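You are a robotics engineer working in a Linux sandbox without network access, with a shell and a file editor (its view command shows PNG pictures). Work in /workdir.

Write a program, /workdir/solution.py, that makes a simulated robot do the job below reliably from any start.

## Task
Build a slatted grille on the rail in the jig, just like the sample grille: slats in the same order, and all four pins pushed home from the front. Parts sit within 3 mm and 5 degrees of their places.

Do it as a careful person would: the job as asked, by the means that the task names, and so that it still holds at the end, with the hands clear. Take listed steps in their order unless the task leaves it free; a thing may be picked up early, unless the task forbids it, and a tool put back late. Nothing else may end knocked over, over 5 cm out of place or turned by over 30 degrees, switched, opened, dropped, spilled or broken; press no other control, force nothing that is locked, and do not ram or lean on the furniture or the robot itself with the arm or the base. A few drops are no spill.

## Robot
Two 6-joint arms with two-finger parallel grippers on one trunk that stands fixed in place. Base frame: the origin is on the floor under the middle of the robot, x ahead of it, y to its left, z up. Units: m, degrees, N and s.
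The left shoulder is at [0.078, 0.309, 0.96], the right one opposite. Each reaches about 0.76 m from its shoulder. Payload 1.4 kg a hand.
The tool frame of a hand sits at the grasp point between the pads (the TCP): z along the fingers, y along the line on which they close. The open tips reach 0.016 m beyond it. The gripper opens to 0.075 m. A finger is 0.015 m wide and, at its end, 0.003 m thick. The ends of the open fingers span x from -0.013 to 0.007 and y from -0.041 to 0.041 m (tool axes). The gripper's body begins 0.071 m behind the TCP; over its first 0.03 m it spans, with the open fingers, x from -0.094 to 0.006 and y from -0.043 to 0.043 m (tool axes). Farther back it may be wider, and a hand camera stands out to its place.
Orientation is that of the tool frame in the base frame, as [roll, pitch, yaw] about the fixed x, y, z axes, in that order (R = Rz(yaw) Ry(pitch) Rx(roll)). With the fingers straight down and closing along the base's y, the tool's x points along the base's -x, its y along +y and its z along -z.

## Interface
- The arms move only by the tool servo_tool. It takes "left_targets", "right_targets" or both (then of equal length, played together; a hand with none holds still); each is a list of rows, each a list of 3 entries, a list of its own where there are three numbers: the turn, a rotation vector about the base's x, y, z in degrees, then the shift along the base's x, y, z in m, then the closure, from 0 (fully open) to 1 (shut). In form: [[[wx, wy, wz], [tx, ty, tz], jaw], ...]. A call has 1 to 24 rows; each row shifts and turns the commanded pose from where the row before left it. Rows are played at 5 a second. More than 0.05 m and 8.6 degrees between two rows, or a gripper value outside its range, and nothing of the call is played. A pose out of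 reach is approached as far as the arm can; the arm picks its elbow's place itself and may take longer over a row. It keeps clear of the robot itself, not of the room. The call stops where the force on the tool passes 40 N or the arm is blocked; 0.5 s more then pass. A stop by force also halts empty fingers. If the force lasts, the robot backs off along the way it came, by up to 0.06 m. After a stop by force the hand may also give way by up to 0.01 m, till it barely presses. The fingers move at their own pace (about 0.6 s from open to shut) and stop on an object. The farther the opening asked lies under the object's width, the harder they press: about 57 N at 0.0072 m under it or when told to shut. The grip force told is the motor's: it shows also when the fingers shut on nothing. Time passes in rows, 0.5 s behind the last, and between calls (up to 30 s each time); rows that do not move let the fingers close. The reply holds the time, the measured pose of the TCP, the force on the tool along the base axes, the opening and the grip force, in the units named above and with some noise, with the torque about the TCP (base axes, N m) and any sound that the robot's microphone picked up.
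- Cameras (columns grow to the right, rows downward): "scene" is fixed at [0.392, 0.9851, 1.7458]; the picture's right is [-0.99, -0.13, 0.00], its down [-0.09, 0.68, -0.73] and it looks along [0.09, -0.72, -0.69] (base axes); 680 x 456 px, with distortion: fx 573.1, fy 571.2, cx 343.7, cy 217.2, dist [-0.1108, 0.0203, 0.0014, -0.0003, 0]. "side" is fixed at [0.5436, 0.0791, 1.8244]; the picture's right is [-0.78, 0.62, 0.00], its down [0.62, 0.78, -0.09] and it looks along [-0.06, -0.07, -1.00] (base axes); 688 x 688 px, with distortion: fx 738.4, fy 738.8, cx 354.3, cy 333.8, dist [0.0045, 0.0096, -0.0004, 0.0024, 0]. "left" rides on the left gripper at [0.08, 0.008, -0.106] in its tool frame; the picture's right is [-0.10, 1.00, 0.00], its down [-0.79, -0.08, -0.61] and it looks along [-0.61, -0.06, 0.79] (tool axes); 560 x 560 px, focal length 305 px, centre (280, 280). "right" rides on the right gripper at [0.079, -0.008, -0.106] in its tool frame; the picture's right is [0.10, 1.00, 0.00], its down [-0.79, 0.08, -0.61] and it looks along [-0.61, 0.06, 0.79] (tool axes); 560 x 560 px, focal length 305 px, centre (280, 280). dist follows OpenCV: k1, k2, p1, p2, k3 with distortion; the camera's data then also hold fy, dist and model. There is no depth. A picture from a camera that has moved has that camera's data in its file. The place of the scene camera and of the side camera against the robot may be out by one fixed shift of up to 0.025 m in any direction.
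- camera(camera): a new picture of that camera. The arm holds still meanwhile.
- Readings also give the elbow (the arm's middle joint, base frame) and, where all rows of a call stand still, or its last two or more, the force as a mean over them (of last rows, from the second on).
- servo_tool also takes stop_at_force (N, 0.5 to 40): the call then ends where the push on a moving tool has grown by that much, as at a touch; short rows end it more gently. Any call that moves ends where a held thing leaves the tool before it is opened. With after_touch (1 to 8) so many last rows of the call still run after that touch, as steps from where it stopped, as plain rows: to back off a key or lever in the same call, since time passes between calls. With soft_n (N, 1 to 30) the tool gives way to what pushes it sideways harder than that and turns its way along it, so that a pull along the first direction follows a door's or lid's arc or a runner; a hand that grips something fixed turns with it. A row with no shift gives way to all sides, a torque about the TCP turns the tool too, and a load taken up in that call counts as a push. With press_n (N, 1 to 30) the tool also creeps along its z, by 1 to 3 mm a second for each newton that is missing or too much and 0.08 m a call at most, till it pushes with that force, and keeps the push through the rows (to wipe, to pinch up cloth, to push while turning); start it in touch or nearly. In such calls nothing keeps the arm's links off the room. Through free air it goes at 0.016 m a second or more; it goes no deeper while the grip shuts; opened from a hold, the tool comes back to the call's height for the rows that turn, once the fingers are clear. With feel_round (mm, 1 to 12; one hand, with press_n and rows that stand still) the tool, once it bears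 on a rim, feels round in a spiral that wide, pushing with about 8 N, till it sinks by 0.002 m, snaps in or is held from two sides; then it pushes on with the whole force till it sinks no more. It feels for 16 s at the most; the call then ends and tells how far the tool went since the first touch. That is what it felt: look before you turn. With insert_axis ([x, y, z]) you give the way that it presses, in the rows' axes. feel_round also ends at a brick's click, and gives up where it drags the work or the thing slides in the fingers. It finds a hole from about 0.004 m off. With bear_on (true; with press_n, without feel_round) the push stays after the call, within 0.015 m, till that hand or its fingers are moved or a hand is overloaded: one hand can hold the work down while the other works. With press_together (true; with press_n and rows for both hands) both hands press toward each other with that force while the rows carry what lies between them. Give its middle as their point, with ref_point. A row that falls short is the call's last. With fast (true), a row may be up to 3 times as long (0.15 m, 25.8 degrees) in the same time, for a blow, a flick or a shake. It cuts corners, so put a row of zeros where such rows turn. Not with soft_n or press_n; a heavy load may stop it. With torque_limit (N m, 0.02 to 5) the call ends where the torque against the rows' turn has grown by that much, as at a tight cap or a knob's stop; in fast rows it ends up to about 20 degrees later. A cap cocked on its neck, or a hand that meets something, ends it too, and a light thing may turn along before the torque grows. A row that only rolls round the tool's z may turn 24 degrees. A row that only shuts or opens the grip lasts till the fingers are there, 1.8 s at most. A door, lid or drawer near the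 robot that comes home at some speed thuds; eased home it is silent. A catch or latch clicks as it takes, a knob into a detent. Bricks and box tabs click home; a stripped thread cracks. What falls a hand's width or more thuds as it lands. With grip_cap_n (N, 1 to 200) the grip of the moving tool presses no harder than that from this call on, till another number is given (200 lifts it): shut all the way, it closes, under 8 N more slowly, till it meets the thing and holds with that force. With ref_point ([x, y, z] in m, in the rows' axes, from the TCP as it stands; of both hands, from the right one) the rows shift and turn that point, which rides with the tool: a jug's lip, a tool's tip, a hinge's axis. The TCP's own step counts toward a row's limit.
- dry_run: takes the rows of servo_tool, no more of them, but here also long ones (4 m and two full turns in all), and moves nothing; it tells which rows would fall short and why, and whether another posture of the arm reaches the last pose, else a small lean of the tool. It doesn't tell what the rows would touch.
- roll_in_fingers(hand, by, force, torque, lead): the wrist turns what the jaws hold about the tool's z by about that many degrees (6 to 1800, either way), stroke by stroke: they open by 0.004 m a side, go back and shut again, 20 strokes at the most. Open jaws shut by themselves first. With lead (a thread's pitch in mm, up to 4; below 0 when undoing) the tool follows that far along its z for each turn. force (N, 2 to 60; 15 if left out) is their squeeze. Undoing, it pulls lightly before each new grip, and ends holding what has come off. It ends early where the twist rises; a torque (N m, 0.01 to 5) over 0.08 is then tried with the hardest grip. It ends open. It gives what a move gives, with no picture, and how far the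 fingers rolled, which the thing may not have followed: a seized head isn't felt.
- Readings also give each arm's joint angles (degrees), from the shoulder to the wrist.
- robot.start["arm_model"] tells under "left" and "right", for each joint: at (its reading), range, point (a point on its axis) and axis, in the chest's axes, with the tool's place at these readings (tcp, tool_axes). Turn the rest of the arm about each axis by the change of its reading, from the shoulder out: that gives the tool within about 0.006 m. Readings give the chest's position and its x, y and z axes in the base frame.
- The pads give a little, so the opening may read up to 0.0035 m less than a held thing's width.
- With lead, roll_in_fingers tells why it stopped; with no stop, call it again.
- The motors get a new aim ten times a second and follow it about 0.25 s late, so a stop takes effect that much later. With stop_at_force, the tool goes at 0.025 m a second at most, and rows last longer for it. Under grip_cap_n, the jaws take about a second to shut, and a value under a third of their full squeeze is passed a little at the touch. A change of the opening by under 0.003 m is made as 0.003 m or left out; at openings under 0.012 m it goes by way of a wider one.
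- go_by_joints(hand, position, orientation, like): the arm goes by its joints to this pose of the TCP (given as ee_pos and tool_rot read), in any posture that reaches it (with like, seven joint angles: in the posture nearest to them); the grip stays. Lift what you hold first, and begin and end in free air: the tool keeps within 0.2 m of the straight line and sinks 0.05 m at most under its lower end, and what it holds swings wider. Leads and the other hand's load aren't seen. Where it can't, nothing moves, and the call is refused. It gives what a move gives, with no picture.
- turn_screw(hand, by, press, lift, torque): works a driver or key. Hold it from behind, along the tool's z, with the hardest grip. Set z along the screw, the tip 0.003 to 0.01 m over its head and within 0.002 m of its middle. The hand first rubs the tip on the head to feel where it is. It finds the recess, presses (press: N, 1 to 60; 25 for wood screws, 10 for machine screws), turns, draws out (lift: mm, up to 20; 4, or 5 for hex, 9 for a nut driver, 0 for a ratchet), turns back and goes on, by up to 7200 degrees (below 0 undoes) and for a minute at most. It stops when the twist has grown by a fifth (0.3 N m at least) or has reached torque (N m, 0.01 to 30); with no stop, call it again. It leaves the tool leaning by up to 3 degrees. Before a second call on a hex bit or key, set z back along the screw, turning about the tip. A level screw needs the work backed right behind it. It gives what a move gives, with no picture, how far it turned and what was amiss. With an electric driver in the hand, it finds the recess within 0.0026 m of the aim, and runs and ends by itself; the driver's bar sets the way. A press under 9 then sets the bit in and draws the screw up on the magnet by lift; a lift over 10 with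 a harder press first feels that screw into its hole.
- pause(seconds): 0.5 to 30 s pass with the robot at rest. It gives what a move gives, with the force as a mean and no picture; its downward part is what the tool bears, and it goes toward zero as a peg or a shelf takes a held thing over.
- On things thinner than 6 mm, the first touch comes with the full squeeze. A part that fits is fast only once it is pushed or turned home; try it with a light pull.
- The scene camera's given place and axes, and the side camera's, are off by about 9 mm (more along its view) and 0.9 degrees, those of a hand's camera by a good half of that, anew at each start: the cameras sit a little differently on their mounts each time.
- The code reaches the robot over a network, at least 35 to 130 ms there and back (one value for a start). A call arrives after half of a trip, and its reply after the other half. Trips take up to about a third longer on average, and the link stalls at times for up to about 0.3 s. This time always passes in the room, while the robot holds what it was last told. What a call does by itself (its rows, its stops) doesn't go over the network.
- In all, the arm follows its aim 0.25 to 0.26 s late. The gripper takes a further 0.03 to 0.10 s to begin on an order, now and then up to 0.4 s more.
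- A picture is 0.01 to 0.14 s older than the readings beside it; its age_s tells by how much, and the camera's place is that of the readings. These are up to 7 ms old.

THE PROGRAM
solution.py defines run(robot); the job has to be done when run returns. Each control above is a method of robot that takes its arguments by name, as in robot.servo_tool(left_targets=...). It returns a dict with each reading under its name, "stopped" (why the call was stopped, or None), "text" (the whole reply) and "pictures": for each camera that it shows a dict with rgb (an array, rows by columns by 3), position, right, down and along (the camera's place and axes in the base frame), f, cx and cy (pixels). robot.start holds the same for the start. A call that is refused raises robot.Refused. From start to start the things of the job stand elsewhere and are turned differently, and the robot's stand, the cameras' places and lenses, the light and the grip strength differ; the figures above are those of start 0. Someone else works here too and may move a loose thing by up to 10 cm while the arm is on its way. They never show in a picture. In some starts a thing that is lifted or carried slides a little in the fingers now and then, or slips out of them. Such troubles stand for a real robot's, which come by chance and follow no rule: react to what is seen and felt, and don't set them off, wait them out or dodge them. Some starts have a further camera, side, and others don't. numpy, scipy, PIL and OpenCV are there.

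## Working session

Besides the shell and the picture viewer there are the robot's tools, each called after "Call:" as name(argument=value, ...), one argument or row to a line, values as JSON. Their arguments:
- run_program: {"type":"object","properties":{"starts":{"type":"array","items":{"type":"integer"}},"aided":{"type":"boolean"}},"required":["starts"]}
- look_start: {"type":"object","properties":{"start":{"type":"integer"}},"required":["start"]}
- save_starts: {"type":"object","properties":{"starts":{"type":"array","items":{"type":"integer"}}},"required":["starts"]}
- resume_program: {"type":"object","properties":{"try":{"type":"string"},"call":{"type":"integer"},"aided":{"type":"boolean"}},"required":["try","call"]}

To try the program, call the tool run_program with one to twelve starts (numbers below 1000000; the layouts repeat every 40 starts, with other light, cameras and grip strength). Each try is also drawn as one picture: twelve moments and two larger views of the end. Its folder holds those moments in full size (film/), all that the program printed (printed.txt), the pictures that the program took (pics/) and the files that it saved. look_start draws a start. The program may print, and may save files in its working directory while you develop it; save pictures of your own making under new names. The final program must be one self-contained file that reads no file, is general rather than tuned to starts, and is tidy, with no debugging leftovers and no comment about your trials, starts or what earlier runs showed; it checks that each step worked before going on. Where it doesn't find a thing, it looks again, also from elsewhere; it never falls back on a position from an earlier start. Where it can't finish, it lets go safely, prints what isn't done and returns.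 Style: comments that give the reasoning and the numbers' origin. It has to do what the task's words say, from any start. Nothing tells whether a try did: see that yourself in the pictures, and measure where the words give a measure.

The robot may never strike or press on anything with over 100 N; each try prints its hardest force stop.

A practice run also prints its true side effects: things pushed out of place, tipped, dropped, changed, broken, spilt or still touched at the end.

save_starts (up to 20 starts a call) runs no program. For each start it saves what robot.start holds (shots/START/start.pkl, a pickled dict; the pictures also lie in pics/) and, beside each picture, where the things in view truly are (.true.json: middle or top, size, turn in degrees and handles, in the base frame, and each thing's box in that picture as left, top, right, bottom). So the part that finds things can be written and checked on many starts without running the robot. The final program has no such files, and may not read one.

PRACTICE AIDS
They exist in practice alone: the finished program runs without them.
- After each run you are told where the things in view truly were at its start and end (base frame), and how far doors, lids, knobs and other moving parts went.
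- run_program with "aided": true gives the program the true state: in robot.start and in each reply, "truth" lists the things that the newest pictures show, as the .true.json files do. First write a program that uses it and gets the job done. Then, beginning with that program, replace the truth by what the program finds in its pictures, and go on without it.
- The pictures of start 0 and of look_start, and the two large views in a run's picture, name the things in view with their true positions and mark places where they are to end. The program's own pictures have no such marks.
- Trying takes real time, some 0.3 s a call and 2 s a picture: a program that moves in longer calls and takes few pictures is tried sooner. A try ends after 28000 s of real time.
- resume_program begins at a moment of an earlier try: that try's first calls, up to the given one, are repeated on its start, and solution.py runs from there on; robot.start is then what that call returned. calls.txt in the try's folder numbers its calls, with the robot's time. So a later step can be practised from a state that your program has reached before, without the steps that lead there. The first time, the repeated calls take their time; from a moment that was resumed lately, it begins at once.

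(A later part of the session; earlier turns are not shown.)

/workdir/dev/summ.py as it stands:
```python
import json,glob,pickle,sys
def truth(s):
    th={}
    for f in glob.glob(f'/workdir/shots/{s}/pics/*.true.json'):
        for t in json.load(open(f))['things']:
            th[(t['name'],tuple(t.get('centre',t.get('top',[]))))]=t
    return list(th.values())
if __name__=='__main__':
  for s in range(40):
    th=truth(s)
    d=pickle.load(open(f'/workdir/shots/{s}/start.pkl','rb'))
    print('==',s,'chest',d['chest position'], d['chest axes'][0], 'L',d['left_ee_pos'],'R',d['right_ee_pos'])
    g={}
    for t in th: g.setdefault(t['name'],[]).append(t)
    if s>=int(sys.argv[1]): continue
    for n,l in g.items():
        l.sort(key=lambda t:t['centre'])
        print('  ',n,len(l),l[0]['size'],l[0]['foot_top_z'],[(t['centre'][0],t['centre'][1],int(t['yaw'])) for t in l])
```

```bash
cd /workdir && wc -l src/*.py && cat dev/dry.py
```

```text
    16 src/00_head.py
   101 src/10_geom.py
    97 src/20_shape.py
   111 src/25_parts.py
   241 src/30_arm.py
   206 src/40_vision.py
   224 src/50_belief.py
   159 src/55_find.py
   106 src/60_space.py
   294 src/70_cell.py
   173 src/75_survey.py
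   394 src/80_grasp.py
   346 src/85_build.py
  2468 total
# plans the whole job on the true layouts with a perfect robot and no pictures
from lib import *
from S import *
import summ,time
class Bot:
    Refused=RuntimeError
    def __init__(s,n): s.start=pickle.load(open(f'/workdir/shots/{n}/start.pkl','rb'))
class Seen(dict):
    def __missing__(s,k): return 1.
class Dry(S.Job):
    rows=0
    def seek(s,part,touch,*a): s.lead(part,touch)
    def sink(s,part,place,*a): s.lead(part,place)
    def find_again(s,part):
        part.known=True; log('FOUND')
    def play(s,arm,postures):
        if not arm.held: arm.width=arm.opening
        arm.q=np.array(postures[-1]); arm.command=arm.as_read(arm.q); s.rows+=len(postures)+4; return True
    def look(s,arm): sh=types.SimpleNamespace(agreement=Seen(),seen=Seen(),arm=arm); s.rows+=10; return sh
    def clasp(s,arm,part):
        T=inv(arm.place())@part.place(); face=X if part.kind is PIN else max((X,Z),key=lambda v:abs(T[1,:3]@v)); g=s.grip
        s.grip=lambda a,o:g(a,2*part.kind.half@face-MM); r=super().clasp(arm,part); del s.grip; return r
def make(n):
    c=Dry(Bot(n)); th=summ.truth(n); b=min(t['centre'] for t in th if t['name']=='white slat'); o=np.array([b[0],b[1]+.27,.74]); d=doubt(0,0)
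    for f,p in zip(c.fixtures,[(.19,0,0),(.39,.2,0),(.095,.27,0),(.095,-.27,0),(.265,.27,0)]): f.put(pose(o+p),d)
    c.sample.state=c.sample.state@spin(Z,-12)
    for r in c.racks: r.shape=BARE_RACK
    c.fence_in()
    for t in th:
        if 'stile' in t['name']: c.missing(STILE)[0].put(pose(t['centre'])@spin(Z,t['yaw'])@FLAT,d)
        if 'top' in t['name']: c.missing(RAIL)[0].put(pose(t['centre'])@spin(Z,t['yaw']+90),d)
    for p in c.missing(STILE): p.put(pose(o+(-.0,0,.009))@FLAT,d)
    for p in c.missing(RAIL): p.put(pose(o+(.3,-.2,.016)),d)
    for k,p in enumerate(c.parts[3:14]):
        r=c.racks[k>4]; p.put(r.place()@pose((SLOTS[k if k<5 else k-5]*MM,0,.008+p.kind.half[2])),d,r)
    for y,p in zip(SOCKETS,c.parts[14:]): p.put(c.block.place()@pose((0,y*MM,.021)),d,c.block)
    return c
if __name__=='__main__':
  for n in map(int,sys.argv[1:]):
    os.makedirs(f'/tmp/dry/{n}',exist_ok=True); os.chdir(f'/tmp/dry/{n}'); S._LOG[0]=None; c=make(n); t=time.time(); end='ok'; S.checkpoint=lambda *a:0
    try: c.assemble([{'w':WHITE,'b':BEECH,'n':WALNUT}[k] for k in 'wbnbwbwbnbw']); c.clear_away()
    except Trouble as e: end=f'FAIL {e}'
    L=open('out.txt').read()
    print(n,c.jig.place()[:2,3],end,sum(p.built for p in c.parts),round(time.time()-t),'s',c.rows//5,'pass',L.count('PASS'),'drag',L.count('DRAG'),[l[12:150] for l in L.splitlines() if 'TROUBLE' in l][:3],flush=True)
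```

```bash
cd /workdir && cat src/00_head.py src/10_geom.py src/20_shape.py src/25_parts.py
```

```text
"""Builds the slatted grille on the rail in the jig."""
import copy
import functools
import itertools
import math

import cv2
import numpy as np
from scipy.linalg import block_diag
from scipy.spatial import ConvexHull
from scipy.spatial.transform import Rotation

MM = 0.001
DEG = np.pi / 180
X, Y, Z = np.eye(3)
BENCH = 0.74  # height of the bench top; the arms' calibration takes up a centimetre or two


# ----------------------------------------------------------------------------
# Poses: 4 x 4 matrices. A twist is (shift, rotation vector) in the pose's own axes.
# ----------------------------------------------------------------------------

def norm(v):
    return float(np.sqrt(np.dot(v, v)))


def unit(v):
    v = np.asarray(v, float)
    return v / np.maximum(np.linalg.norm(v, axis=-1, keepdims=True), 1e-12)


def skew(v):
    return np.array([[0, -v[2], v[1]], [v[2], 0, -v[0]], [-v[1], v[0], 0]])


def rot(vector):
    return cv2.Rodrigues(np.array(vector, float))[0]


def rotvec(matrix):
    sine = np.array([matrix[2, 1] - matrix[1, 2], matrix[0, 2] - matrix[2, 0],
                     matrix[1, 0] - matrix[0, 1]]) / 2
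    if np.trace(matrix) > 2.999:  # OpenCV rounds very small turns to zero
        return sine
    return cv2.Rodrigues(np.ascontiguousarray(matrix))[0].ravel()


def pose(position=(0, 0, 0), rotation=None):
    T = np.eye(4)
    T[:3, 3] = position
    if rotation is not None:
        T[:3, :3] = rotation
    return T


def poses(positions, vectors):
    """Many poses at once, from positions and rotation vectors."""
    positions, vectors = np.broadcast_arrays(positions, vectors)
    T = np.tile(np.eye(4), (len(positions), 1, 1))
    T[:, :3, 3], T[:, :3, :3] = positions, Rotation.from_rotvec(np.array(vectors)).as_matrix()
    return T


def spin(axis, degrees):
    return pose(rotation=rot(axis * degrees * DEG))


def from_axes(position, axes):
    """A pose from three axes that were rounded for printing."""
    return pose(position, Rotation.from_matrix(np.transpose(axes)).as_matrix())


def inv(T):
    return pose(-T[:3, 3] @ T[:3, :3], T[:3, :3].T)


def at(T, points):
    """Points given in the frame T, in the frame that T is given in."""
    return np.asarray(points, float) @ T[:3, :3].T + T[:3, 3]


def nudged(T, twist):
    return T @ pose(twist[:3], rot(twist[3:]))


def twist_between(A, B):
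    D = inv(A) @ B
    return np.r_[D[:3, 3], rotvec(D[:3, :3])]


def apart(A, B):
    """The distance between two poses; a turn counts by how far it moves a point 0.1 m away."""
    return norm(twist_between(A, B) * (1, 1, 1, 0.1, 0.1, 0.1))


def between(A, B, shares):
    """Poses on the straight way from A to B."""
    steps = np.outer(shares, twist_between(A, B))
    return A @ poses(steps[:, :3], steps[:, 3:])


def adjoint(T):
    """Takes a twist in the axes of T to the frame that T is given in."""
    A = np.zeros((6, 6))
    A[:3, :3] = A[3:, 3:] = T[:3, :3]
    A[:3, 3:] = skew(T[:3, 3]) @ T[:3, :3]
    return A


def shifted(T, shift):
    return pose(shift) @ T


def turned(T, vector, about=None):
    """T turned by a rotation vector (outer axes) about a point, by default its own origin."""
    about = T[:3, 3] if about is None else np.asarray(about, float)
    return pose(about, rot(vector)) @ pose(-about) @ T


# ----------------------------------------------------------------------------
# Shapes: convex solids, which hide and collide, and the edges that a camera sees
# ----------------------------------------------------------------------------

ANY, BEECH, PINE, WHITE, WALNUT, BLUE, HOLE, ROBOT = range(8)


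class Solid:
    """A convex solid: its corners, its face planes, and probes along its edges."""

    SPACING = 4 * MM  # less than the thinnest part, so that nothing slips between two probes

    def __init__(self, corners, material):
        self.corners, self.material = corners, material
        self.planes = np.unique(ConvexHull(corners).equations.round(7), axis=0)
        on = np.abs(corners @ self.planes[:, :3].T + self.planes[:, 3]) < 1e-6
        self.probes = np.vstack([
            np.linspace(corners[i], corners[j], int(norm(corners[i] - corners[j]) / self.SPACING) + 2)
            for i, j in itertools.combinations(range(len(corners)), 2) if (on[i] & on[j]).sum() > 1])

    def distance(self, points, T):
        """The least distance (erring low, negative inside) of points in the frame T."""
        planes = self.planes @ T
        return (planes[:, :3] @ points.T + planes[:, 3:]).max(0).min()


class Shape:
    """Built in millimetres, kept in metres."""

    STEP = 1.5 * MM  # edge samples: about 3 px apart at a hand camera's working distance

    def __init__(self):
        self.solids, self.screws = [], []
        self.lines = []  # (start, end, two face normals, rounding, material, inner material)

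    def hull(self, corners, material):
        self.solids.append(Solid(np.array(list(corners), float) * MM, material))
        return self

    def line(self, a, b, n1, n2, material, rounding=0.0, inner=-1):
        self.lines.append(np.r_[np.multiply(a, MM), np.multiply(b, MM), n1, n2, rounding * MM,
                                material, inner])

    def prism(self, outline, z, material, rounding):
        """An anticlockwise outline in x and y, drawn out along z."""
        low, high = (np.c_[outline, np.full(len(outline), h)] for h in z)
        side = unit(np.cross(np.roll(low, -1, 0) - low, Z))
        for i in range(len(low)):
            j = (i + 1) % len(low)
            self.line(low[i], low[j], side[i], -Z, material, rounding)
            self.line(high[i], high[j], side[i], Z, material, rounding)
            self.line(low[i], high[i], side[i], side[i - 1], material, rounding * (len(low) == 4))
        return self.hull(np.r_[low, high], material)

    def box(self, x, y, z, material, rounding=0.0):
        (x0, x1), (y0, y1), z = (sorted(v) if np.ndim(v) else (-v, v) for v in (x, y, z))
        return self.prism([(x0, y0), (x1, y0), (x1, y1), (x0, y1)], z, material, rounding)

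    def bulk(self, x, y, z, material):
        """A box whose edges are not looked for."""
        return self.hull(itertools.product(*(v if np.ndim(v) else (-v, v) for v in (x, y, z))), material)

    def rod(self, radius, z, material, rounding=0.0):
        return self.prism(ring(radius, 16), z, material, rounding)

    def patch(self, centre, u, v, outline, material, inner):
        """A hole or screw head in the face whose normal is u x v."""
        points = np.asarray(centre, float) + np.asarray(outline) @ np.array([u, v])
        face = np.cross(u, v)
        for a, b in zip(points, np.roll(points, -1, 0)):
            self.line(a, b, face, unit(np.cross(face, b - a)), material, 0, inner)
        return self

    def done(self):
        self.lines = np.array(self.lines).reshape(-1, 15)
        length = np.linalg.norm(self.lines[:, 3:6] - self.lines[:, :3], axis=1)
        count = np.maximum(1, (length / self.STEP).astype(int))
        self.line_of = np.repeat(np.arange(len(count)), count)
        self.rank = np.arange(count.sum()) - np.repeat(np.cumsum(count) - count, count)
        self.part = (self.rank + 0.5) / count[self.line_of]
        self.rank -= count[self.line_of] // 2
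        ends = self.lines[self.line_of]
        self.points = ends[:, :3] + self.part[:, None] * (ends[:, 3:6] - ends[:, :3])
        self.corners = np.vstack([solid.corners for solid in self.solids])
        return self


def ring(radius, sides):
    """A polygon whose sides' middles lie on the circle."""
    angle = np.arange(sides) * 2 * np.pi / sides
    return radius / np.cos(np.pi / sides) * np.c_[np.cos(angle), np.sin(angle)]


def oblong(u, v):
    return np.array([(-u, -v), (u, -v), (u, v), (-u, v)])


# ----------------------------------------------------------------------------
# The things of the job. Sizes (mm) were measured by fitting these shapes to pictures.
# Fixtures have their origin on the bench, x away from the robot. Slats, stiles and
# the rail have theirs in the middle: x through the grille, y along them.
# ----------------------------------------------------------------------------

RAIL_TOP = 80     # top of the bottom rail over the bench, in the jig and in the sample
SHOULDER = 89.5   # half a stile's length without its tenons
TENON = 22        # a tenon's length
JOINT_Y = 89      # mortises and pin holes, from a rail's middle
HOLE_DEPTH = 11   # pin holes, from a rail's mortised face
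STILE_Y = 87      # a stile's middle, from the grille's
SLAT_WIDTH = {BEECH: 20, WHITE: 13, WALNUT: 13}
SLAT_COUNT = {BEECH: 5, WHITE: 4, WALNUT: 2}
SLOTS = range(-95, 96, 38)            # a rack's slots along its x, their floor 8 mm up
SOCKETS = (-67.5, -22.5, 22.5, 67.5)  # the pin block's holes along its y


def add_rail(shape, back, face):
    """A rail between the heights of its plain back and its mortised face."""
    out = np.sign(face - back)
    shape.box(9, 100, (back, face), BEECH, 0.1)
    for end in (JOINT_Y, -JOINT_Y):
        shape.patch((0, end, face), X, out * Y, oblong(4.15, 7.1), BEECH, HOLE)
        for side in (1, -1):
            shape.patch((9 * side, end, face - out * HOLE_DEPTH), side * Y, Z, ring(2.9, 10), BEECH, HOLE)
    return shape


def add_screws(shape, places):
    for place in places:
        shape.patch(place, X, Y, ring(3.5, 8), PINE, BLUE).screws.append(np.multiply(place, MM))
    return shape


def jig_shape():
    shape = add_rail(Shape(), 40, RAIL_TOP).box(40, 125, (0, 40), PINE, 0.8)
    for side in (1, -1):
        shape.box(14, (side * 100.5, side * 122), (40, 140), PINE, 0.8)
        shape.box((side * 9.5, side * 30), 70, (40, 68), PINE, 0.8)
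    return add_screws(shape, itertools.product((28, -28), (112, -112), [40])).done()


def rack_shape(veiled):
    """Until the parts are surveyed, a veil over each seat hides what a part there would hide."""
    shape = Shape().box(112, 60, (0, 8), PINE, 0.8)
    walls = [-112] + [slot + half for slot in SLOTS for half in (-3.5, 3.5)] + [112]
    for ridge in zip(walls[::2], walls[1::2]):
        shape.box(ridge, 60, (8, 12), PINE, 0.8)
    for slot in SLOTS if veiled else ():
        shape.bulk((slot - 2, slot + 2), 81, (12, 26), ROBOT)
    return add_screws(shape, [(-106, 54, 12), (106, -54, 12)]).done()


def block_shape():
    return add_screws(Shape().box(18, 90, (0, 16), PINE, 0.8), [(-12, 84, 16), (12, -84, 16)]).done()


def sample_shape():
    low, high = RAIL_TOP, RAIL_TOP + 2 * SHOULDER
    shape = Shape().box(39.5, 110, (0, 39.5), PINE, 0.8).bulk(3, 80, (low, high), ANY)
    shape.box(9, 100, (40, low), BEECH).box(9, 100, (high, high + 32), BEECH)
    return shape.box(9, (74, 100), (low, high), BEECH).box(9, (-74, -100), (low, high), BEECH).done()


def stile_shape():
    """The groove is on the side of +z."""
    shape = Shape().box(9, SHOULDER, (-13, 5), BEECH, 0.1)
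    for end in (1, -1):
        shape.box((end * 3.9, end * 9), SHOULDER, (5, 13), BEECH, 0.1)
        shape.box(3.85, (end * SHOULDER, end * (SHOULDER + TENON)), (-9, 5), PINE, 0.8)
        for side in (1, -1):
            shape.patch((3.85 * side, end * (SHOULDER + HOLE_DEPTH), STILE_Y - JOINT_Y), side * Y, Z,
                        ring(3.3, 10), PINE, HOLE)
    return shape.done()


def pin_shape():
    """The origin is under the head, and the shaft points along -z."""
    return Shape().rod(6.5, (0, 9), WALNUT, 1.5).rod(3, (-17, 0), WALNUT).done()


class Kind:
    """A sort of thing: its shape, the turns that leave it the same, the ways it can lie, and
    a rough shape by which to spot it."""

    def __init__(self, name, shape, same, rests, rough=None):
        self.name, self.shape, self.same = name, shape, np.array(same)
        self.rests = [shifted(T, -Z * at(T, shape.corners)[:, 2].min()) for T in rests]
        self.rough = rough.done() if rough else shape
        self.half = self.rough.corners.max(0)


UPRIGHT, FLAT, UPSIDE_DOWN = spin(Y, 0), spin(Y, 90), spin(Y, 180)
END_FOR_END = [UPRIGHT, spin(Z, 180)]
JIG = Kind("jig", jig_shape(), END_FOR_END, [UPRIGHT],
           Shape().box(9, 100, (64, RAIL_TOP), BEECH).box(40, 125, (0, 40), PINE))
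RACK = Kind("rack", rack_shape(veiled=True), END_FOR_END, [UPRIGHT], Shape().box(112, 60, (0, 12), PINE))
BARE_RACK = rack_shape(veiled=False)
BLOCK = Kind("pin block", block_shape(), END_FOR_END, [UPRIGHT])
SAMPLE = Kind("sample grille", sample_shape(), END_FOR_END, [UPRIGHT],
              Shape().box(39.5, 110, (0, 40), PINE).box(9, 100, (40, 291), BEECH))
STILE = Kind("stile", stile_shape(), END_FOR_END, [FLAT, UPRIGHT], Shape().box(9, SHOULDER, 13, BEECH))
RAIL = Kind("top rail", add_rail(Shape(), 16, -16).done(), END_FOR_END, [UPRIGHT, FLAT])
# A fallen pin leans on its head's rim and its tip: 3.5 mm down over 17 mm is 11 degrees.
PIN = Kind("pin", pin_shape(), [spin(Z, a) for a in range(0, 360, 15)], [spin(Y, 79), UPSIDE_DOWN])
SLATS = {material: Kind(name + " slat", Shape().box(3, 81, SLAT_WIDTH[material] / 2, material, 0.85).done(),
                        END_FOR_END + [spin(X, 180), UPSIDE_DOWN], [FLAT, UPRIGHT])
         for material, name in ((BEECH, "beech"), (WHITE, "white"), (WALNUT, "walnut"))}
```

```bash
cd /workdir && cat src/30_arm.py src/40_vision.py
```

```text
# ----------------------------------------------------------------------------
# The arms: their shapes, their kinematics, and how they differ from their readings
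# ----------------------------------------------------------------------------

TIP = np.array([(6.5, 0, 14.1), (-5.5, 0, 14.1)]) * MM  # the corners of a fingertip


def finger_shape(side):
    """A finger in the tool frame of the shut hand: a wedge with its flat back to the camera.
    The outline of that back, (y, z) below, was measured in the pictures of both hands."""
    outline = [(1.4, 14.1), (6.1, -14.3), (21.4, -50.8), (23.1, -62)]
    far = [-5.5, -31.5, -82, -97]
    shape = Shape()
    for (y0, z0), (y1, z1), x0, x1 in zip(outline, outline[1:], far, far[1:]):
        shape.hull([(x, side * w, z) for y, z, back in ((y0, z0, x0), (y1, z1, x1))
                    for x in (6.5, back) for w in (0, y)], ROBOT)
        if z1 > -60:
            shape.line((6.5, side * y0, z0), (6.5, side * y1, z1), X, side * Y, ROBOT)
    return shape.bulk((7, -96), (-side * 38, side * 24), (-62, -76), ROBOT).done()


def palm_shape():
    """The gripper's plate and motors, and the camera on its rod, in the tool frame."""
    shape = Shape().bulk((7, -96), 48, (-69, -98), ROBOT)
    return shape.hull([(x - 44, y, z) for x, y in ring(33, 8) for z in (-98, -200)], ROBOT).done()


FINGERS = {side: finger_shape(side) for side in (1, -1)}
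PALM = palm_shape()
LENS = Shape().bulk((64, 106), 26, (-94, -138), ROBOT).bulk((-20, 70), 14, (-106, -126), ROBOT).done()
WRIST = Shape().bulk((-35, 40), 44, 38, ROBOT).bulk((10, 108), 35, (25, 85), ROBOT).done()
FOREARM, UPPER_ARM = (Shape().hull([(x, y, z) for y, z in ring(46, 8) for x in (start, 285)], ROBOT).done()
                      for start in (-45, 30))
FULL_OPENING = 75 * MM


def chain(root, lengths, q):
    """The six link frames. Each link runs along its x; all angles zero is stretched out ahead.
    The joints turn about z (shoulder), three times y, z (wrist) and x (roll)."""
    frames, T = [], root
    for axis, length, angle in zip("zyyyzx", (0, *lengths, 0), q):
        c, s = math.cos(angle), math.sin(angle)
        if axis == "y":
            step = [[c, 0, s, length], [0, 1, 0, 0], [-s, 0, c, 0], [0, 0, 0, 1]]
        elif axis == "z":
            step = [[c, -s, 0, length], [s, c, 0, 0], [0, 0, 1, 0], [0, 0, 0, 1]]
        else:
            step = [[1, 0, 0, length], [0, c, -s, 0], [0, s, c, 0], [0, 0, 0, 1]]
        T = T @ np.array(step)
        frames.append(T)
    return frames


def unchain(root, lengths, last):
    """The angles that put the last link at the given pose(s). Within the joints' ranges there
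    is one answer; out of reach, the elbow comes out straight."""
    T = inv(root) @ last
    x, y, z = np.moveaxis(T[..., :3, 3], -1, 0)
    swing = np.arctan2(y, x)
    c, s = np.cos(swing)[..., None], np.sin(swing)[..., None]
    ahead, aside = c * T[..., 0, :3] + s * T[..., 1, :3], c * T[..., 1, :3] - s * T[..., 0, :3]
    pitch = np.arctan2(-T[..., 2, 0], ahead[..., 0])
    offset, upper, fore, wrist = lengths
    out, down = np.hypot(x, y) - offset - wrist * np.cos(pitch), -z - wrist * np.sin(pitch)
    elbow = np.arccos(np.clip((out ** 2 + down ** 2 - upper ** 2 - fore ** 2) / (2 * upper * fore), -1, 1))
    lift = np.arctan2(down, out) - np.arctan2(fore * np.sin(elbow), upper + fore * np.cos(elbow))
    return np.stack([swing, lift, elbow, pitch - lift - elbow, np.arcsin(np.clip(aside[..., 0], -1, 1)),
                     np.arctan2(-aside[..., 2], aside[..., 1])], -1)


class Arm:
    """Joint angles q are always those of the readings; poses are the true ones unless they are
    called read. The difference is a table of errors, which the pictures keep improving."""

    OFFSET, SAG, FLOP, WANDER, PLAY, ROOT, MOUNT, JITTER = range(8)
    # What to expect of each row before the first picture, from calibrations of these arms.
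    SPREAD = np.array([
        np.array([.5, .8, .8, 2.5, 2.5, 2.5]) * DEG,      # each joint's zero
        np.array([0, .015, .015, .1, .25, .3]) * DEG,     # its give per N m of gravity
        np.array([0, 0, 0, .05, .06, .06]) * DEG,         # its backlash, as gravity takes that up
        np.array([.03, .03, .03, .05, .05, .05]) * DEG,   # what is left, changing with the posture
        np.array([.13, .02, .02, .05, .05, .06]) * DEG,   # loose backlash, changing with any move
        np.r_[[6 * MM] * 3, [0.4 * DEG] * 3],             # where the arm is bolted on
        np.r_[4 * MM, 4 * MM, 7 * MM, [0.45 * DEG] * 3],  # the camera on its mount
        np.array([.25, .25, .25, 0, 0, .3]) * MM])        # each picture's own shift; last, the opening
    USUAL = np.zeros_like(SPREAD)
    USUAL[[SAG, FLOP, ROOT]] = np.array([[0, .042, .03, .38, .55, .2], [0, 0, 0, .13, .1, .08],
                                         [0, 0, 0, 0, -0.9, 0]]) * DEG
    SURPRISE = np.array([.4, .4, .4, .8, .8, .8]) * DEG  # what is left at the worst
    EASY = np.array([0, -50, 80, 20, 0, 0]) * DEG       # the middle of the working postures
    STIFFNESS = np.array([80, 80, 80, 10, 10, 10])      # N m per radian, from the force readings
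    LEVERS = np.array([0.6, 0.6, 0.45, 0.25, 0.2, 0.13])  # most that the hand moves per radian, m

    def __init__(self, name, start, belief):
        self.name, self.side = name, 1 if name == "left" else -1
        model = start["arm_model"][name]
        used = np.any(model["axis"], axis=1)
        axes, points = np.array(model["axis"])[used], np.add(model["point"], start["chest position"])[used]
        tool = from_axes(np.add(model["tcp"], start["chest position"]), model["tool_axes"])
        wrist = points[4] + axes[4] * np.dot(points[5] - points[4], axes[4])
        self.root = pose([*points[0, :2], points[1, 2]])
        self.lengths = np.linalg.norm(np.diff([self.root[:3, 3], *points[1:4], wrist], axis=0), axis=1)
        self.flange = spin(Y, 90) @ pose(-at(inv(tool), wrist))
        self.q = self.angles(tool)
        signs = np.sign(np.sum(self.axes(chain(self.root, self.lengths, self.q)) * axes, 1))
        travel = (np.array(model["range"]) - np.array(model["at"])[:, None])[used] * DEG
        self.low, self.high = np.sort(self.q[:, None] + signs[:, None] * travel).T
        self.low[2] = 0  # the elbow is never bent backward
        self.parked = np.array([self.side * 15, -115, 95, 75, 0, 0]) * DEG  # drawn back, high and aside
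        self.command = self.read_pose(start)
        self.mount = inv(self.command) @ camera_pose(start["pictures"][name])
        self.width = self.opening = start[name + "_gripper_width"]
        self.held, self.sighted = None, False
        # How far the joints settle from their commands here, and how far those lie beyond, to push.
        self.droop = self.lean = np.zeros(6)
        self.state = self.USUAL.copy()
        self.belief = belief
        self.index = belief.add(self, self.SPREAD.ravel()).reshape(self.SPREAD.shape)

    def read_pose(self, reply):
        turn = Rotation.from_euler("xyz", reply[self.name + "_tool_rot"], degrees=True)
        return pose(reply[self.name + "_ee_pos"], turn.as_matrix())

    def angles(self, read):
        return unchain(self.root, self.lengths, read @ inv(self.flange))

    def as_read(self, q):
        return chain(self.root, self.lengths, q)[-1] @ self.flange

    @staticmethod
    def axes(frames):
        return np.array([T[:3, column] for T, column in zip(frames, (2, 1, 1, 1, 2, 0))])

    def factors(self, q):
        """What each row of joint errors is multiplied by. The gravity torques are those of
        links of 1.2 and 1 kg and a wrist and hand of 1.5 kg; only their proportions matter."""
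        _, lift, elbow, bend, yaw, roll = np.moveaxis(q, -1, 0)
        pitch = lift + elbow + bend
        factors = np.ones(q.shape[:-1] + (5, 6))
        torque = factors[..., self.SAG, :]
        torque[..., 5] = 0.06 * (np.cos(pitch) * np.sin(roll) - np.sin(pitch) * np.sin(yaw) * np.cos(roll))
        torque[..., 4] = -0.5 * np.sin(pitch) * np.sin(yaw)
        torque[..., 3] = np.cos(pitch) * (1.07 + 0.5 * np.cos(yaw)) + 0.23 * np.sin(pitch)
        torque[..., 2] = torque[..., 3] + 5.1 * np.cos(lift + elbow)
        torque[..., 1] = torque[..., 2] + 8.2 * np.cos(lift)
        factors[..., self.FLOP, :] = np.tanh(torque / 0.1)
        return factors

    def error(self, q):
        return np.sum(self.factors(q) * self.state[:5], -2)

    def build(self):
        return nudged(self.root, self.state[self.ROOT]), self.lengths

    def frames(self, q):
        return chain(*self.build(), q + self.error(q))

    def place(self, q=None):
        """The tool's true pose."""
        return self.frames(self.q if q is None else q)[-1] @ self.flange

    def aim(self):
        """The true pose that the tool was last sent to."""
        return self.place(self.angles(self.command) + self.droop - self.lean)

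    def leaning(self, point, force):
        """How far the commands must lie beyond the joints for a force at a point."""
        frames = self.frames(self.q)
        levers = point - np.array(frames)[:, :3, 3]
        return np.sum(self.axes(frames) * np.cross(levers, force), 1) / self.STIFFNESS

    def solve(self, tool):
        """The angles for true pose(s) of the tool; see room() for whether they can be reached."""
        q = true = unchain(*self.build(), tool @ inv(self.flange))
        for _ in range(3):
            q = true - self.error(q)
        return q

    def room(self, q):
        """The least angle left to a joint's end, by the readings or in truth."""
        true = q + self.error(q)
        return np.minimum(np.minimum(q, true) - self.low, self.high - np.maximum(q, true)).min(-1)

    def lens(self):
        """The camera's true pose in the tool frame."""
        return nudged(self.mount, self.state[self.MOUNT]) @ pose(self.state[self.JITTER, :3])

    def derivative(self, size):
        """The tool's twist by each unknown of the belief."""
        frames = self.frames(self.q)
        back = inv(frames[-1] @ self.flange)
        frames = [back @ T for T in frames]
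        axes = self.axes(frames)
        joints = np.c_[np.cross([T[:3, 3] for T in frames], axes), axes].T
        own = np.zeros((6,) + self.state.shape)
        own[:, :5] = joints[:, None] * self.factors(self.q)
        own[:, self.ROOT] = adjoint(back @ self.build()[0])
        full = np.zeros((6, size))
        full[:, self.index] = own
        return full

    corrected = staticmethod(np.add)

    def take(self, reply):
        self.moved_to(self.read_pose(reply))
        self.width, self.force = reply[self.name + "_gripper_width"], np.array(reply[self.name + "_wrist_force"])

    def moved_to(self, read):
        """Takes a new reading. What the error table doesn't model fades with the way gone."""
        q = self.angles(read)
        way = np.abs(q - self.q).max() / DEG
        for row, keep in ((self.WANDER, np.exp(-way / 40)), (self.PLAY, np.exp(-way)), (self.JITTER, 0)):
            self.state[row] *= keep
            self.belief.loosen(self.index[row], np.diag((1 - keep ** 2) * self.SPREAD[row] ** 2), keep)
        self.q = q

    def shapes(self, q, width):
        """From the fingers back to the upper arm."""
        frames = self.frames(q)
        return hand_shapes(frames[-1] @ self.flange, width) \
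            + [(WRIST, frames[3]), (FOREARM, frames[2]), (UPPER_ARM, frames[1])]

    def clearance(self, space, q, enough, width=None):
        """The arm's least gap to a space and to its own upper arm. Without a width for the
        fingers, the hand is taken as it is, with what it holds."""
        *shapes, (_, upper) = self.shapes(q, self.width if width is None else width)
        tool = shapes[2][1]
        if width is None and self.held:
            shapes.append((self.held.shape, tool @ self.held.state))
        return space.clearance(shapes, min(enough, UPPER_ARM.solids[0].distance(LENS.corners, inv(upper) @ tool)))


def hand_shapes(tool, width):
    return [(FINGERS[side], tool @ pose(Y * side * width / 2)) for side in (1, -1)] \
        + [(PALM, tool), (LENS, tool)]


def camera_pose(data):
    return from_axes(data["position"], [data["right"], data["down"], data["along"]])


# ----------------------------------------------------------------------------
# Pictures: where a shape's edges should be, and where the picture has them
# ----------------------------------------------------------------------------

def ramp(value, zero, one):
    return np.clip((value - zero) / (one - zero), 0, 1)


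class Pinhole:
    f, centre = 1.0, np.zeros(2)

    def project(self, points):
        return points[..., :2] / np.maximum(points[..., 2:], 1e-4) * self.f + self.centre

    def rays(self, pixels):
        return np.c_[(pixels - self.centre) / self.f, np.ones(len(pixels))]


class Picture(Pinhole):
    """A hand camera's picture, with how well each pixel suits each material."""

    def __init__(self, data):
        self.f = data["f"]
        self.centre = np.array([data["cx"], data["cy"]]) - 0.5  # pixel centres at whole numbers
        raw = np.asarray(data["rgb"], np.float32)
        self.size = np.array(raw.shape[1::-1])
        self.rgb = cv2.GaussianBlur(raw, (0, 0), 0.6)
        self.soft = cv2.GaussianBlur(raw, (0, 0), 1.0)
        self.suits = self.classify(self.soft)

    @staticmethod
    def classify(rgb):
        """Ratios of the channels hardly change with the light. In the plane of log(R/G) and
        log(G/B), beech and walnut lie at about 35 degrees and the fixtures' pine at 65."""
        light = rgb.max(-1)
        some = rgb[::6, ::6].reshape(-1, 3) + 4
        tint = some / some[:, 1:2]
        greys = tint[np.argsort(np.ptp(tint, axis=1))[:len(tint) // 2]]  # hand, bench and floor
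        rgb = rgb / np.median(greys, 0)
        r, g, b = np.moveaxis(np.log(rgb + 4), -1, 0)
        hue = np.degrees(np.arctan2(g - b, r - g))
        chroma = np.hypot(g - b, r - g)
        # Bright faces go pale, and at last white.
        wood = np.max([ramp(chroma, 0.18, 0.33), ramp(rgb[..., 0] - rgb[..., 2], 22, 42),
                       ramp(light, 225, 250) * ramp(r - b, 0.02, 0.1)], 0)
        red = wood * ramp(hue, 0, 15) * ramp(hue, 56, 46)
        around = cv2.medianBlur(light.astype(np.uint8), 51) + 1.0
        suits = np.ones((8,) + hue.shape, np.float32)
        suits[BEECH] = np.maximum(red, wood * ramp(light, 245, 254)) * ramp(light, 25, 60)
        suits[PINE] = wood * ramp(hue, 44, 54) * ramp(hue, 105, 90)
        suits[WHITE] = ramp(chroma, 0.3, 0.17) * ramp(rgb[..., 0] - rgb[..., 2], 42, 22) \
            * (ramp(light, 45, 90) + ramp(light / around, 1.05, 1.35)) / 2
        suits[WALNUT] = ramp(r - b, 0.08, 0.3) * ramp(hue, 60, 48) * ramp(light, 240, 170)
        suits[BLUE] = ramp(b - r, 0.0, 0.25)
        suits[ROBOT] = ramp(chroma, 0.45, 0.25)
        return suits

    def holds(self, pixels, margin=0):
        return np.all((pixels >= margin) & (pixels <= self.size - 1 - margin), axis=-1)

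    def suit(self, material, pixels):
        u, v = np.moveaxis(np.clip(np.rint(pixels), 0, self.size - 1).astype(int), -1, 0)
        return self.suits[material, v, u]


def cast(picture, scene, pixels):
    """Depth, material, face normal and number of the nearest shape behind each pixel.
    The scene is a list of (shape, pose in the camera's frame)."""
    rays = picture.rays(pixels)
    depth = np.full(len(rays), np.inf)
    material, owner = np.zeros(len(rays), int), np.full(len(rays), -1)
    normal = np.zeros((len(rays), 3))
    u, v = pixels.T

    def within(points, among):
        if points[:, 2].max() < 0.01:
            return among[:0]
        if points[:, 2].min() < 0.01:
            return among
        seen = picture.project(points)
        (u0, v0), (u1, v1) = seen.min(0), seen.max(0)
        return among[(u[among] >= u0) & (u[among] <= u1) & (v[among] >= v0) & (v[among] <= v1)]

    for number, (shape, T) in enumerate(scene):
        near = within(at(T, shape.corners), np.arange(len(rays)))
        for solid in shape.solids if len(near) else ():
            i = within(at(T, solid.corners), near)
            if not len(i):
                continue
            faces = solid.planes[:, :3] @ T[:3, :3].T
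            slope = rays[i] @ faces.T
            reach = (faces @ T[:3, 3] - solid.planes[:, 3]) / np.where(slope == 0, 1e-12, slope)
            enter = np.where(slope < 0, reach, -np.inf)
            face, first = enter.argmax(1), enter.max(1)
            hit = (first < np.where(slope >= 0, reach, np.inf).min(1)) & (first > 0) & (first < depth[i])
            i = i[hit]
            depth[i], normal[i] = first[hit], faces[face[hit]]
            material[i], owner[i] = solid.material, number
    return depth, material, normal, owner


class Edges:
    """Samples along those edges of a scene that the camera should see."""

    SPACING = 4.0  # px between samples, about the width of the strip that each one averages
    PEAKS = 4      # colour steps kept for each sample

    def __init__(self, picture, scene, wanted):
        self.picture = picture
        parts = [self.sample(number, *scene[number]) for number in wanted]
        (self.owner, self.index, self.line, self.local, place, self.pixel, self.across, lines,
         inward) = map(np.concatenate, zip(*parts))
        own, inner = lines[:, 13].astype(int), lines[:, 14].astype(int)
        offsets = (0, -1.5, 1.5, -4, 4)
        depth, stuff, normal, _ = (a.reshape((5, -1) + a.shape[1:]) for a in cast(
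            picture, scene, np.vstack([self.pixel + k * self.across for k in offsets])))
        open_view = depth[0] > place[:, 2] - 2 * MM
        beside_robot = ((stuff == ROBOT) & (depth < place[:, 2])).any(0) & (own != ROBOT)
        self.sides = stuff[1:3].T.copy()
        patch = inner >= 0
        self.sides[patch] = np.where(inward[:, None], np.c_[own, inner], np.c_[inner, own])[patch]
        self.crease = self.sides[:, 0] == self.sides[:, 1]
        flush = self.crease & (np.sum(normal[1] * normal[2], 1) > 0.8)
        self.keep(open_view & ~flush & ~beside_robot & (self.sides == own[:, None]).any(1))

    def keep(self, mask):
        for name, value in vars(self).items():
            if isinstance(value, np.ndarray):
                setattr(self, name, value[mask])

    def sample(self, number, shape, T):
        picture, eye = self.picture, inv(T)[:3, 3]
        place = at(T, shape.points)
        i = np.flatnonzero((place[:, 2] > 0.03) & picture.holds(picture.project(place), 3))
        lines = shape.lines[shape.line_of[i]]
        way = unit(lines[:, 3:6] - lines[:, :3])
        along = picture.project(place[i] + way @ T[:3, :3].T * shape.STEP) - picture.project(place[i])
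        stride = np.clip(np.rint(self.SPACING / (np.linalg.norm(along, axis=1) + 1e-6)), 1, 999)
        sight = unit(eye - shape.points[i])
        face1, face2 = np.sum(sight * lines[:, 6:9], 1), np.sum(sight * lines[:, 9:12], 1)
        facing = np.where(lines[:, 14] >= 0, face1 > 0.3, np.maximum(face1, face2) > 0)
        use = facing & (shape.rank[i] % stride == 0)
        i, lines, way, along, sight, face1, face2 = (
            a[use] for a in (i, lines, way, along, sight, face1, face2))
        # A rounded edge shows a little inside the sharp corner: as an outline where the line
        # of sight grazes the rounding, as a crease at the rounding's middle.
        corner = lines[:, 6:9] + lines[:, 9:12]
        graze = unit(np.cross(sight, way))
        graze *= np.sign(np.sum(graze * corner, 1))[:, None]
        outline = (np.minimum(face1, face2) < 0)[:, None]
        local = shape.points[i] + lines[:, 12:13] * (np.where(outline, graze, unit(corner)) - corner)
        place = at(T, local)
        pixel = picture.project(place)
        across = unit(along[:, ::-1] * (1, -1))
        inward = np.sum((picture.project(at(T, local + MM * lines[:, 9:12])) - pixel) * across, 1) > 0
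        return (np.full(len(i), number), i, number * 1000 + shape.line_of[i], local, place, pixel,
                across, lines, inward)

    def search(self, reach):
        """Finds the colour steps within reach (px) across each sample. Sets their distances
        from the sample and how much each looks like the edge that is looked for (0 to 1)."""
        picture = self.picture
        reach = np.broadcast_to(reach, len(self.pixel))
        half = int(np.ceil(reach.max(initial=1))) + 3
        steps = np.arange(-half, half + 0.1, 0.5)
        spots = self.pixel[:, None] + steps[:, None] * self.across[:, None]
        if not len(spots):
            self.found = self.merit = np.zeros((0, self.PEAKS))
            return self
        along = (self.across[:, ::-1] * (1, -1))[:, None]
        strip = np.mean([cv2.remap(picture.rgb, (spots + k * along).astype(np.float32), None,
                                   cv2.INTER_LINEAR, borderMode=cv2.BORDER_REPLICATE)
                         for k in (-1.2, 0, 1.2)], 0)
        change = np.linalg.norm(np.roll(strip, -2, 1) - np.roll(strip, 2, 1), axis=2)
        before, after = np.roll(change, 1, 1), np.roll(change, -1, 1)
        contrast = change / (np.linalg.norm(strip, axis=2) + 40)
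        suit = (0.2 + 0.8 * picture.suit(self.sides[:, :1], np.roll(spots, 4, 1))) \
            * (0.2 + 0.8 * picture.suit(self.sides[:, 1:], np.roll(spots, -4, 1)))
        peak = (change > before) & (change >= after) & (np.abs(steps) <= reach[:, None])
        merit = peak * picture.holds(spots, 2) * suit * np.sqrt(ramp(contrast, 0.035, 0.3))
        best = np.argsort(-merit, 1)[:, :self.PEAKS]
        middle = steps + 0.25 * (after - before) / np.maximum(2 * change - before - after, 1e-6)
        self.found, self.merit = (np.take_along_axis(a, best, 1) for a in (middle, merit))
        return self

    def moved(self, scene):
        """How far each sample has moved across its edge with the scene's present poses (px),
        and the derivative of that by a twist of the camera."""
        place = np.empty_like(self.local)
        for number in np.unique(self.owner):
            mine = self.owner == number
            place[mine] = at(scene[number][1], self.local[mine])
        offset = np.sum((self.picture.project(place) - self.pixel) * self.across, 1)
        depth = np.maximum(place[:, 2:], 0.01)
        pull = np.c_[self.across, -np.sum(self.across * place[:, :2] / depth, 1)] * self.picture.f / depth
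        return offset, -np.c_[pull, np.cross(place, pull)]

    def match(self, offset, spread):
        """Each sample's distance to its likeliest colour step, and the trust in that pairing."""
        gap = self.found - offset[:, None]
        odds = self.merit * np.exp(-0.5 * (gap / np.reshape(spread, (-1, 1))) ** 2)
        best = odds.argmax(1)[:, None]
        gap, top = (np.take_along_axis(a, best, 1)[:, 0] for a in (gap, odds))
        return gap, top / (odds.sum(1) + 0.15)
```

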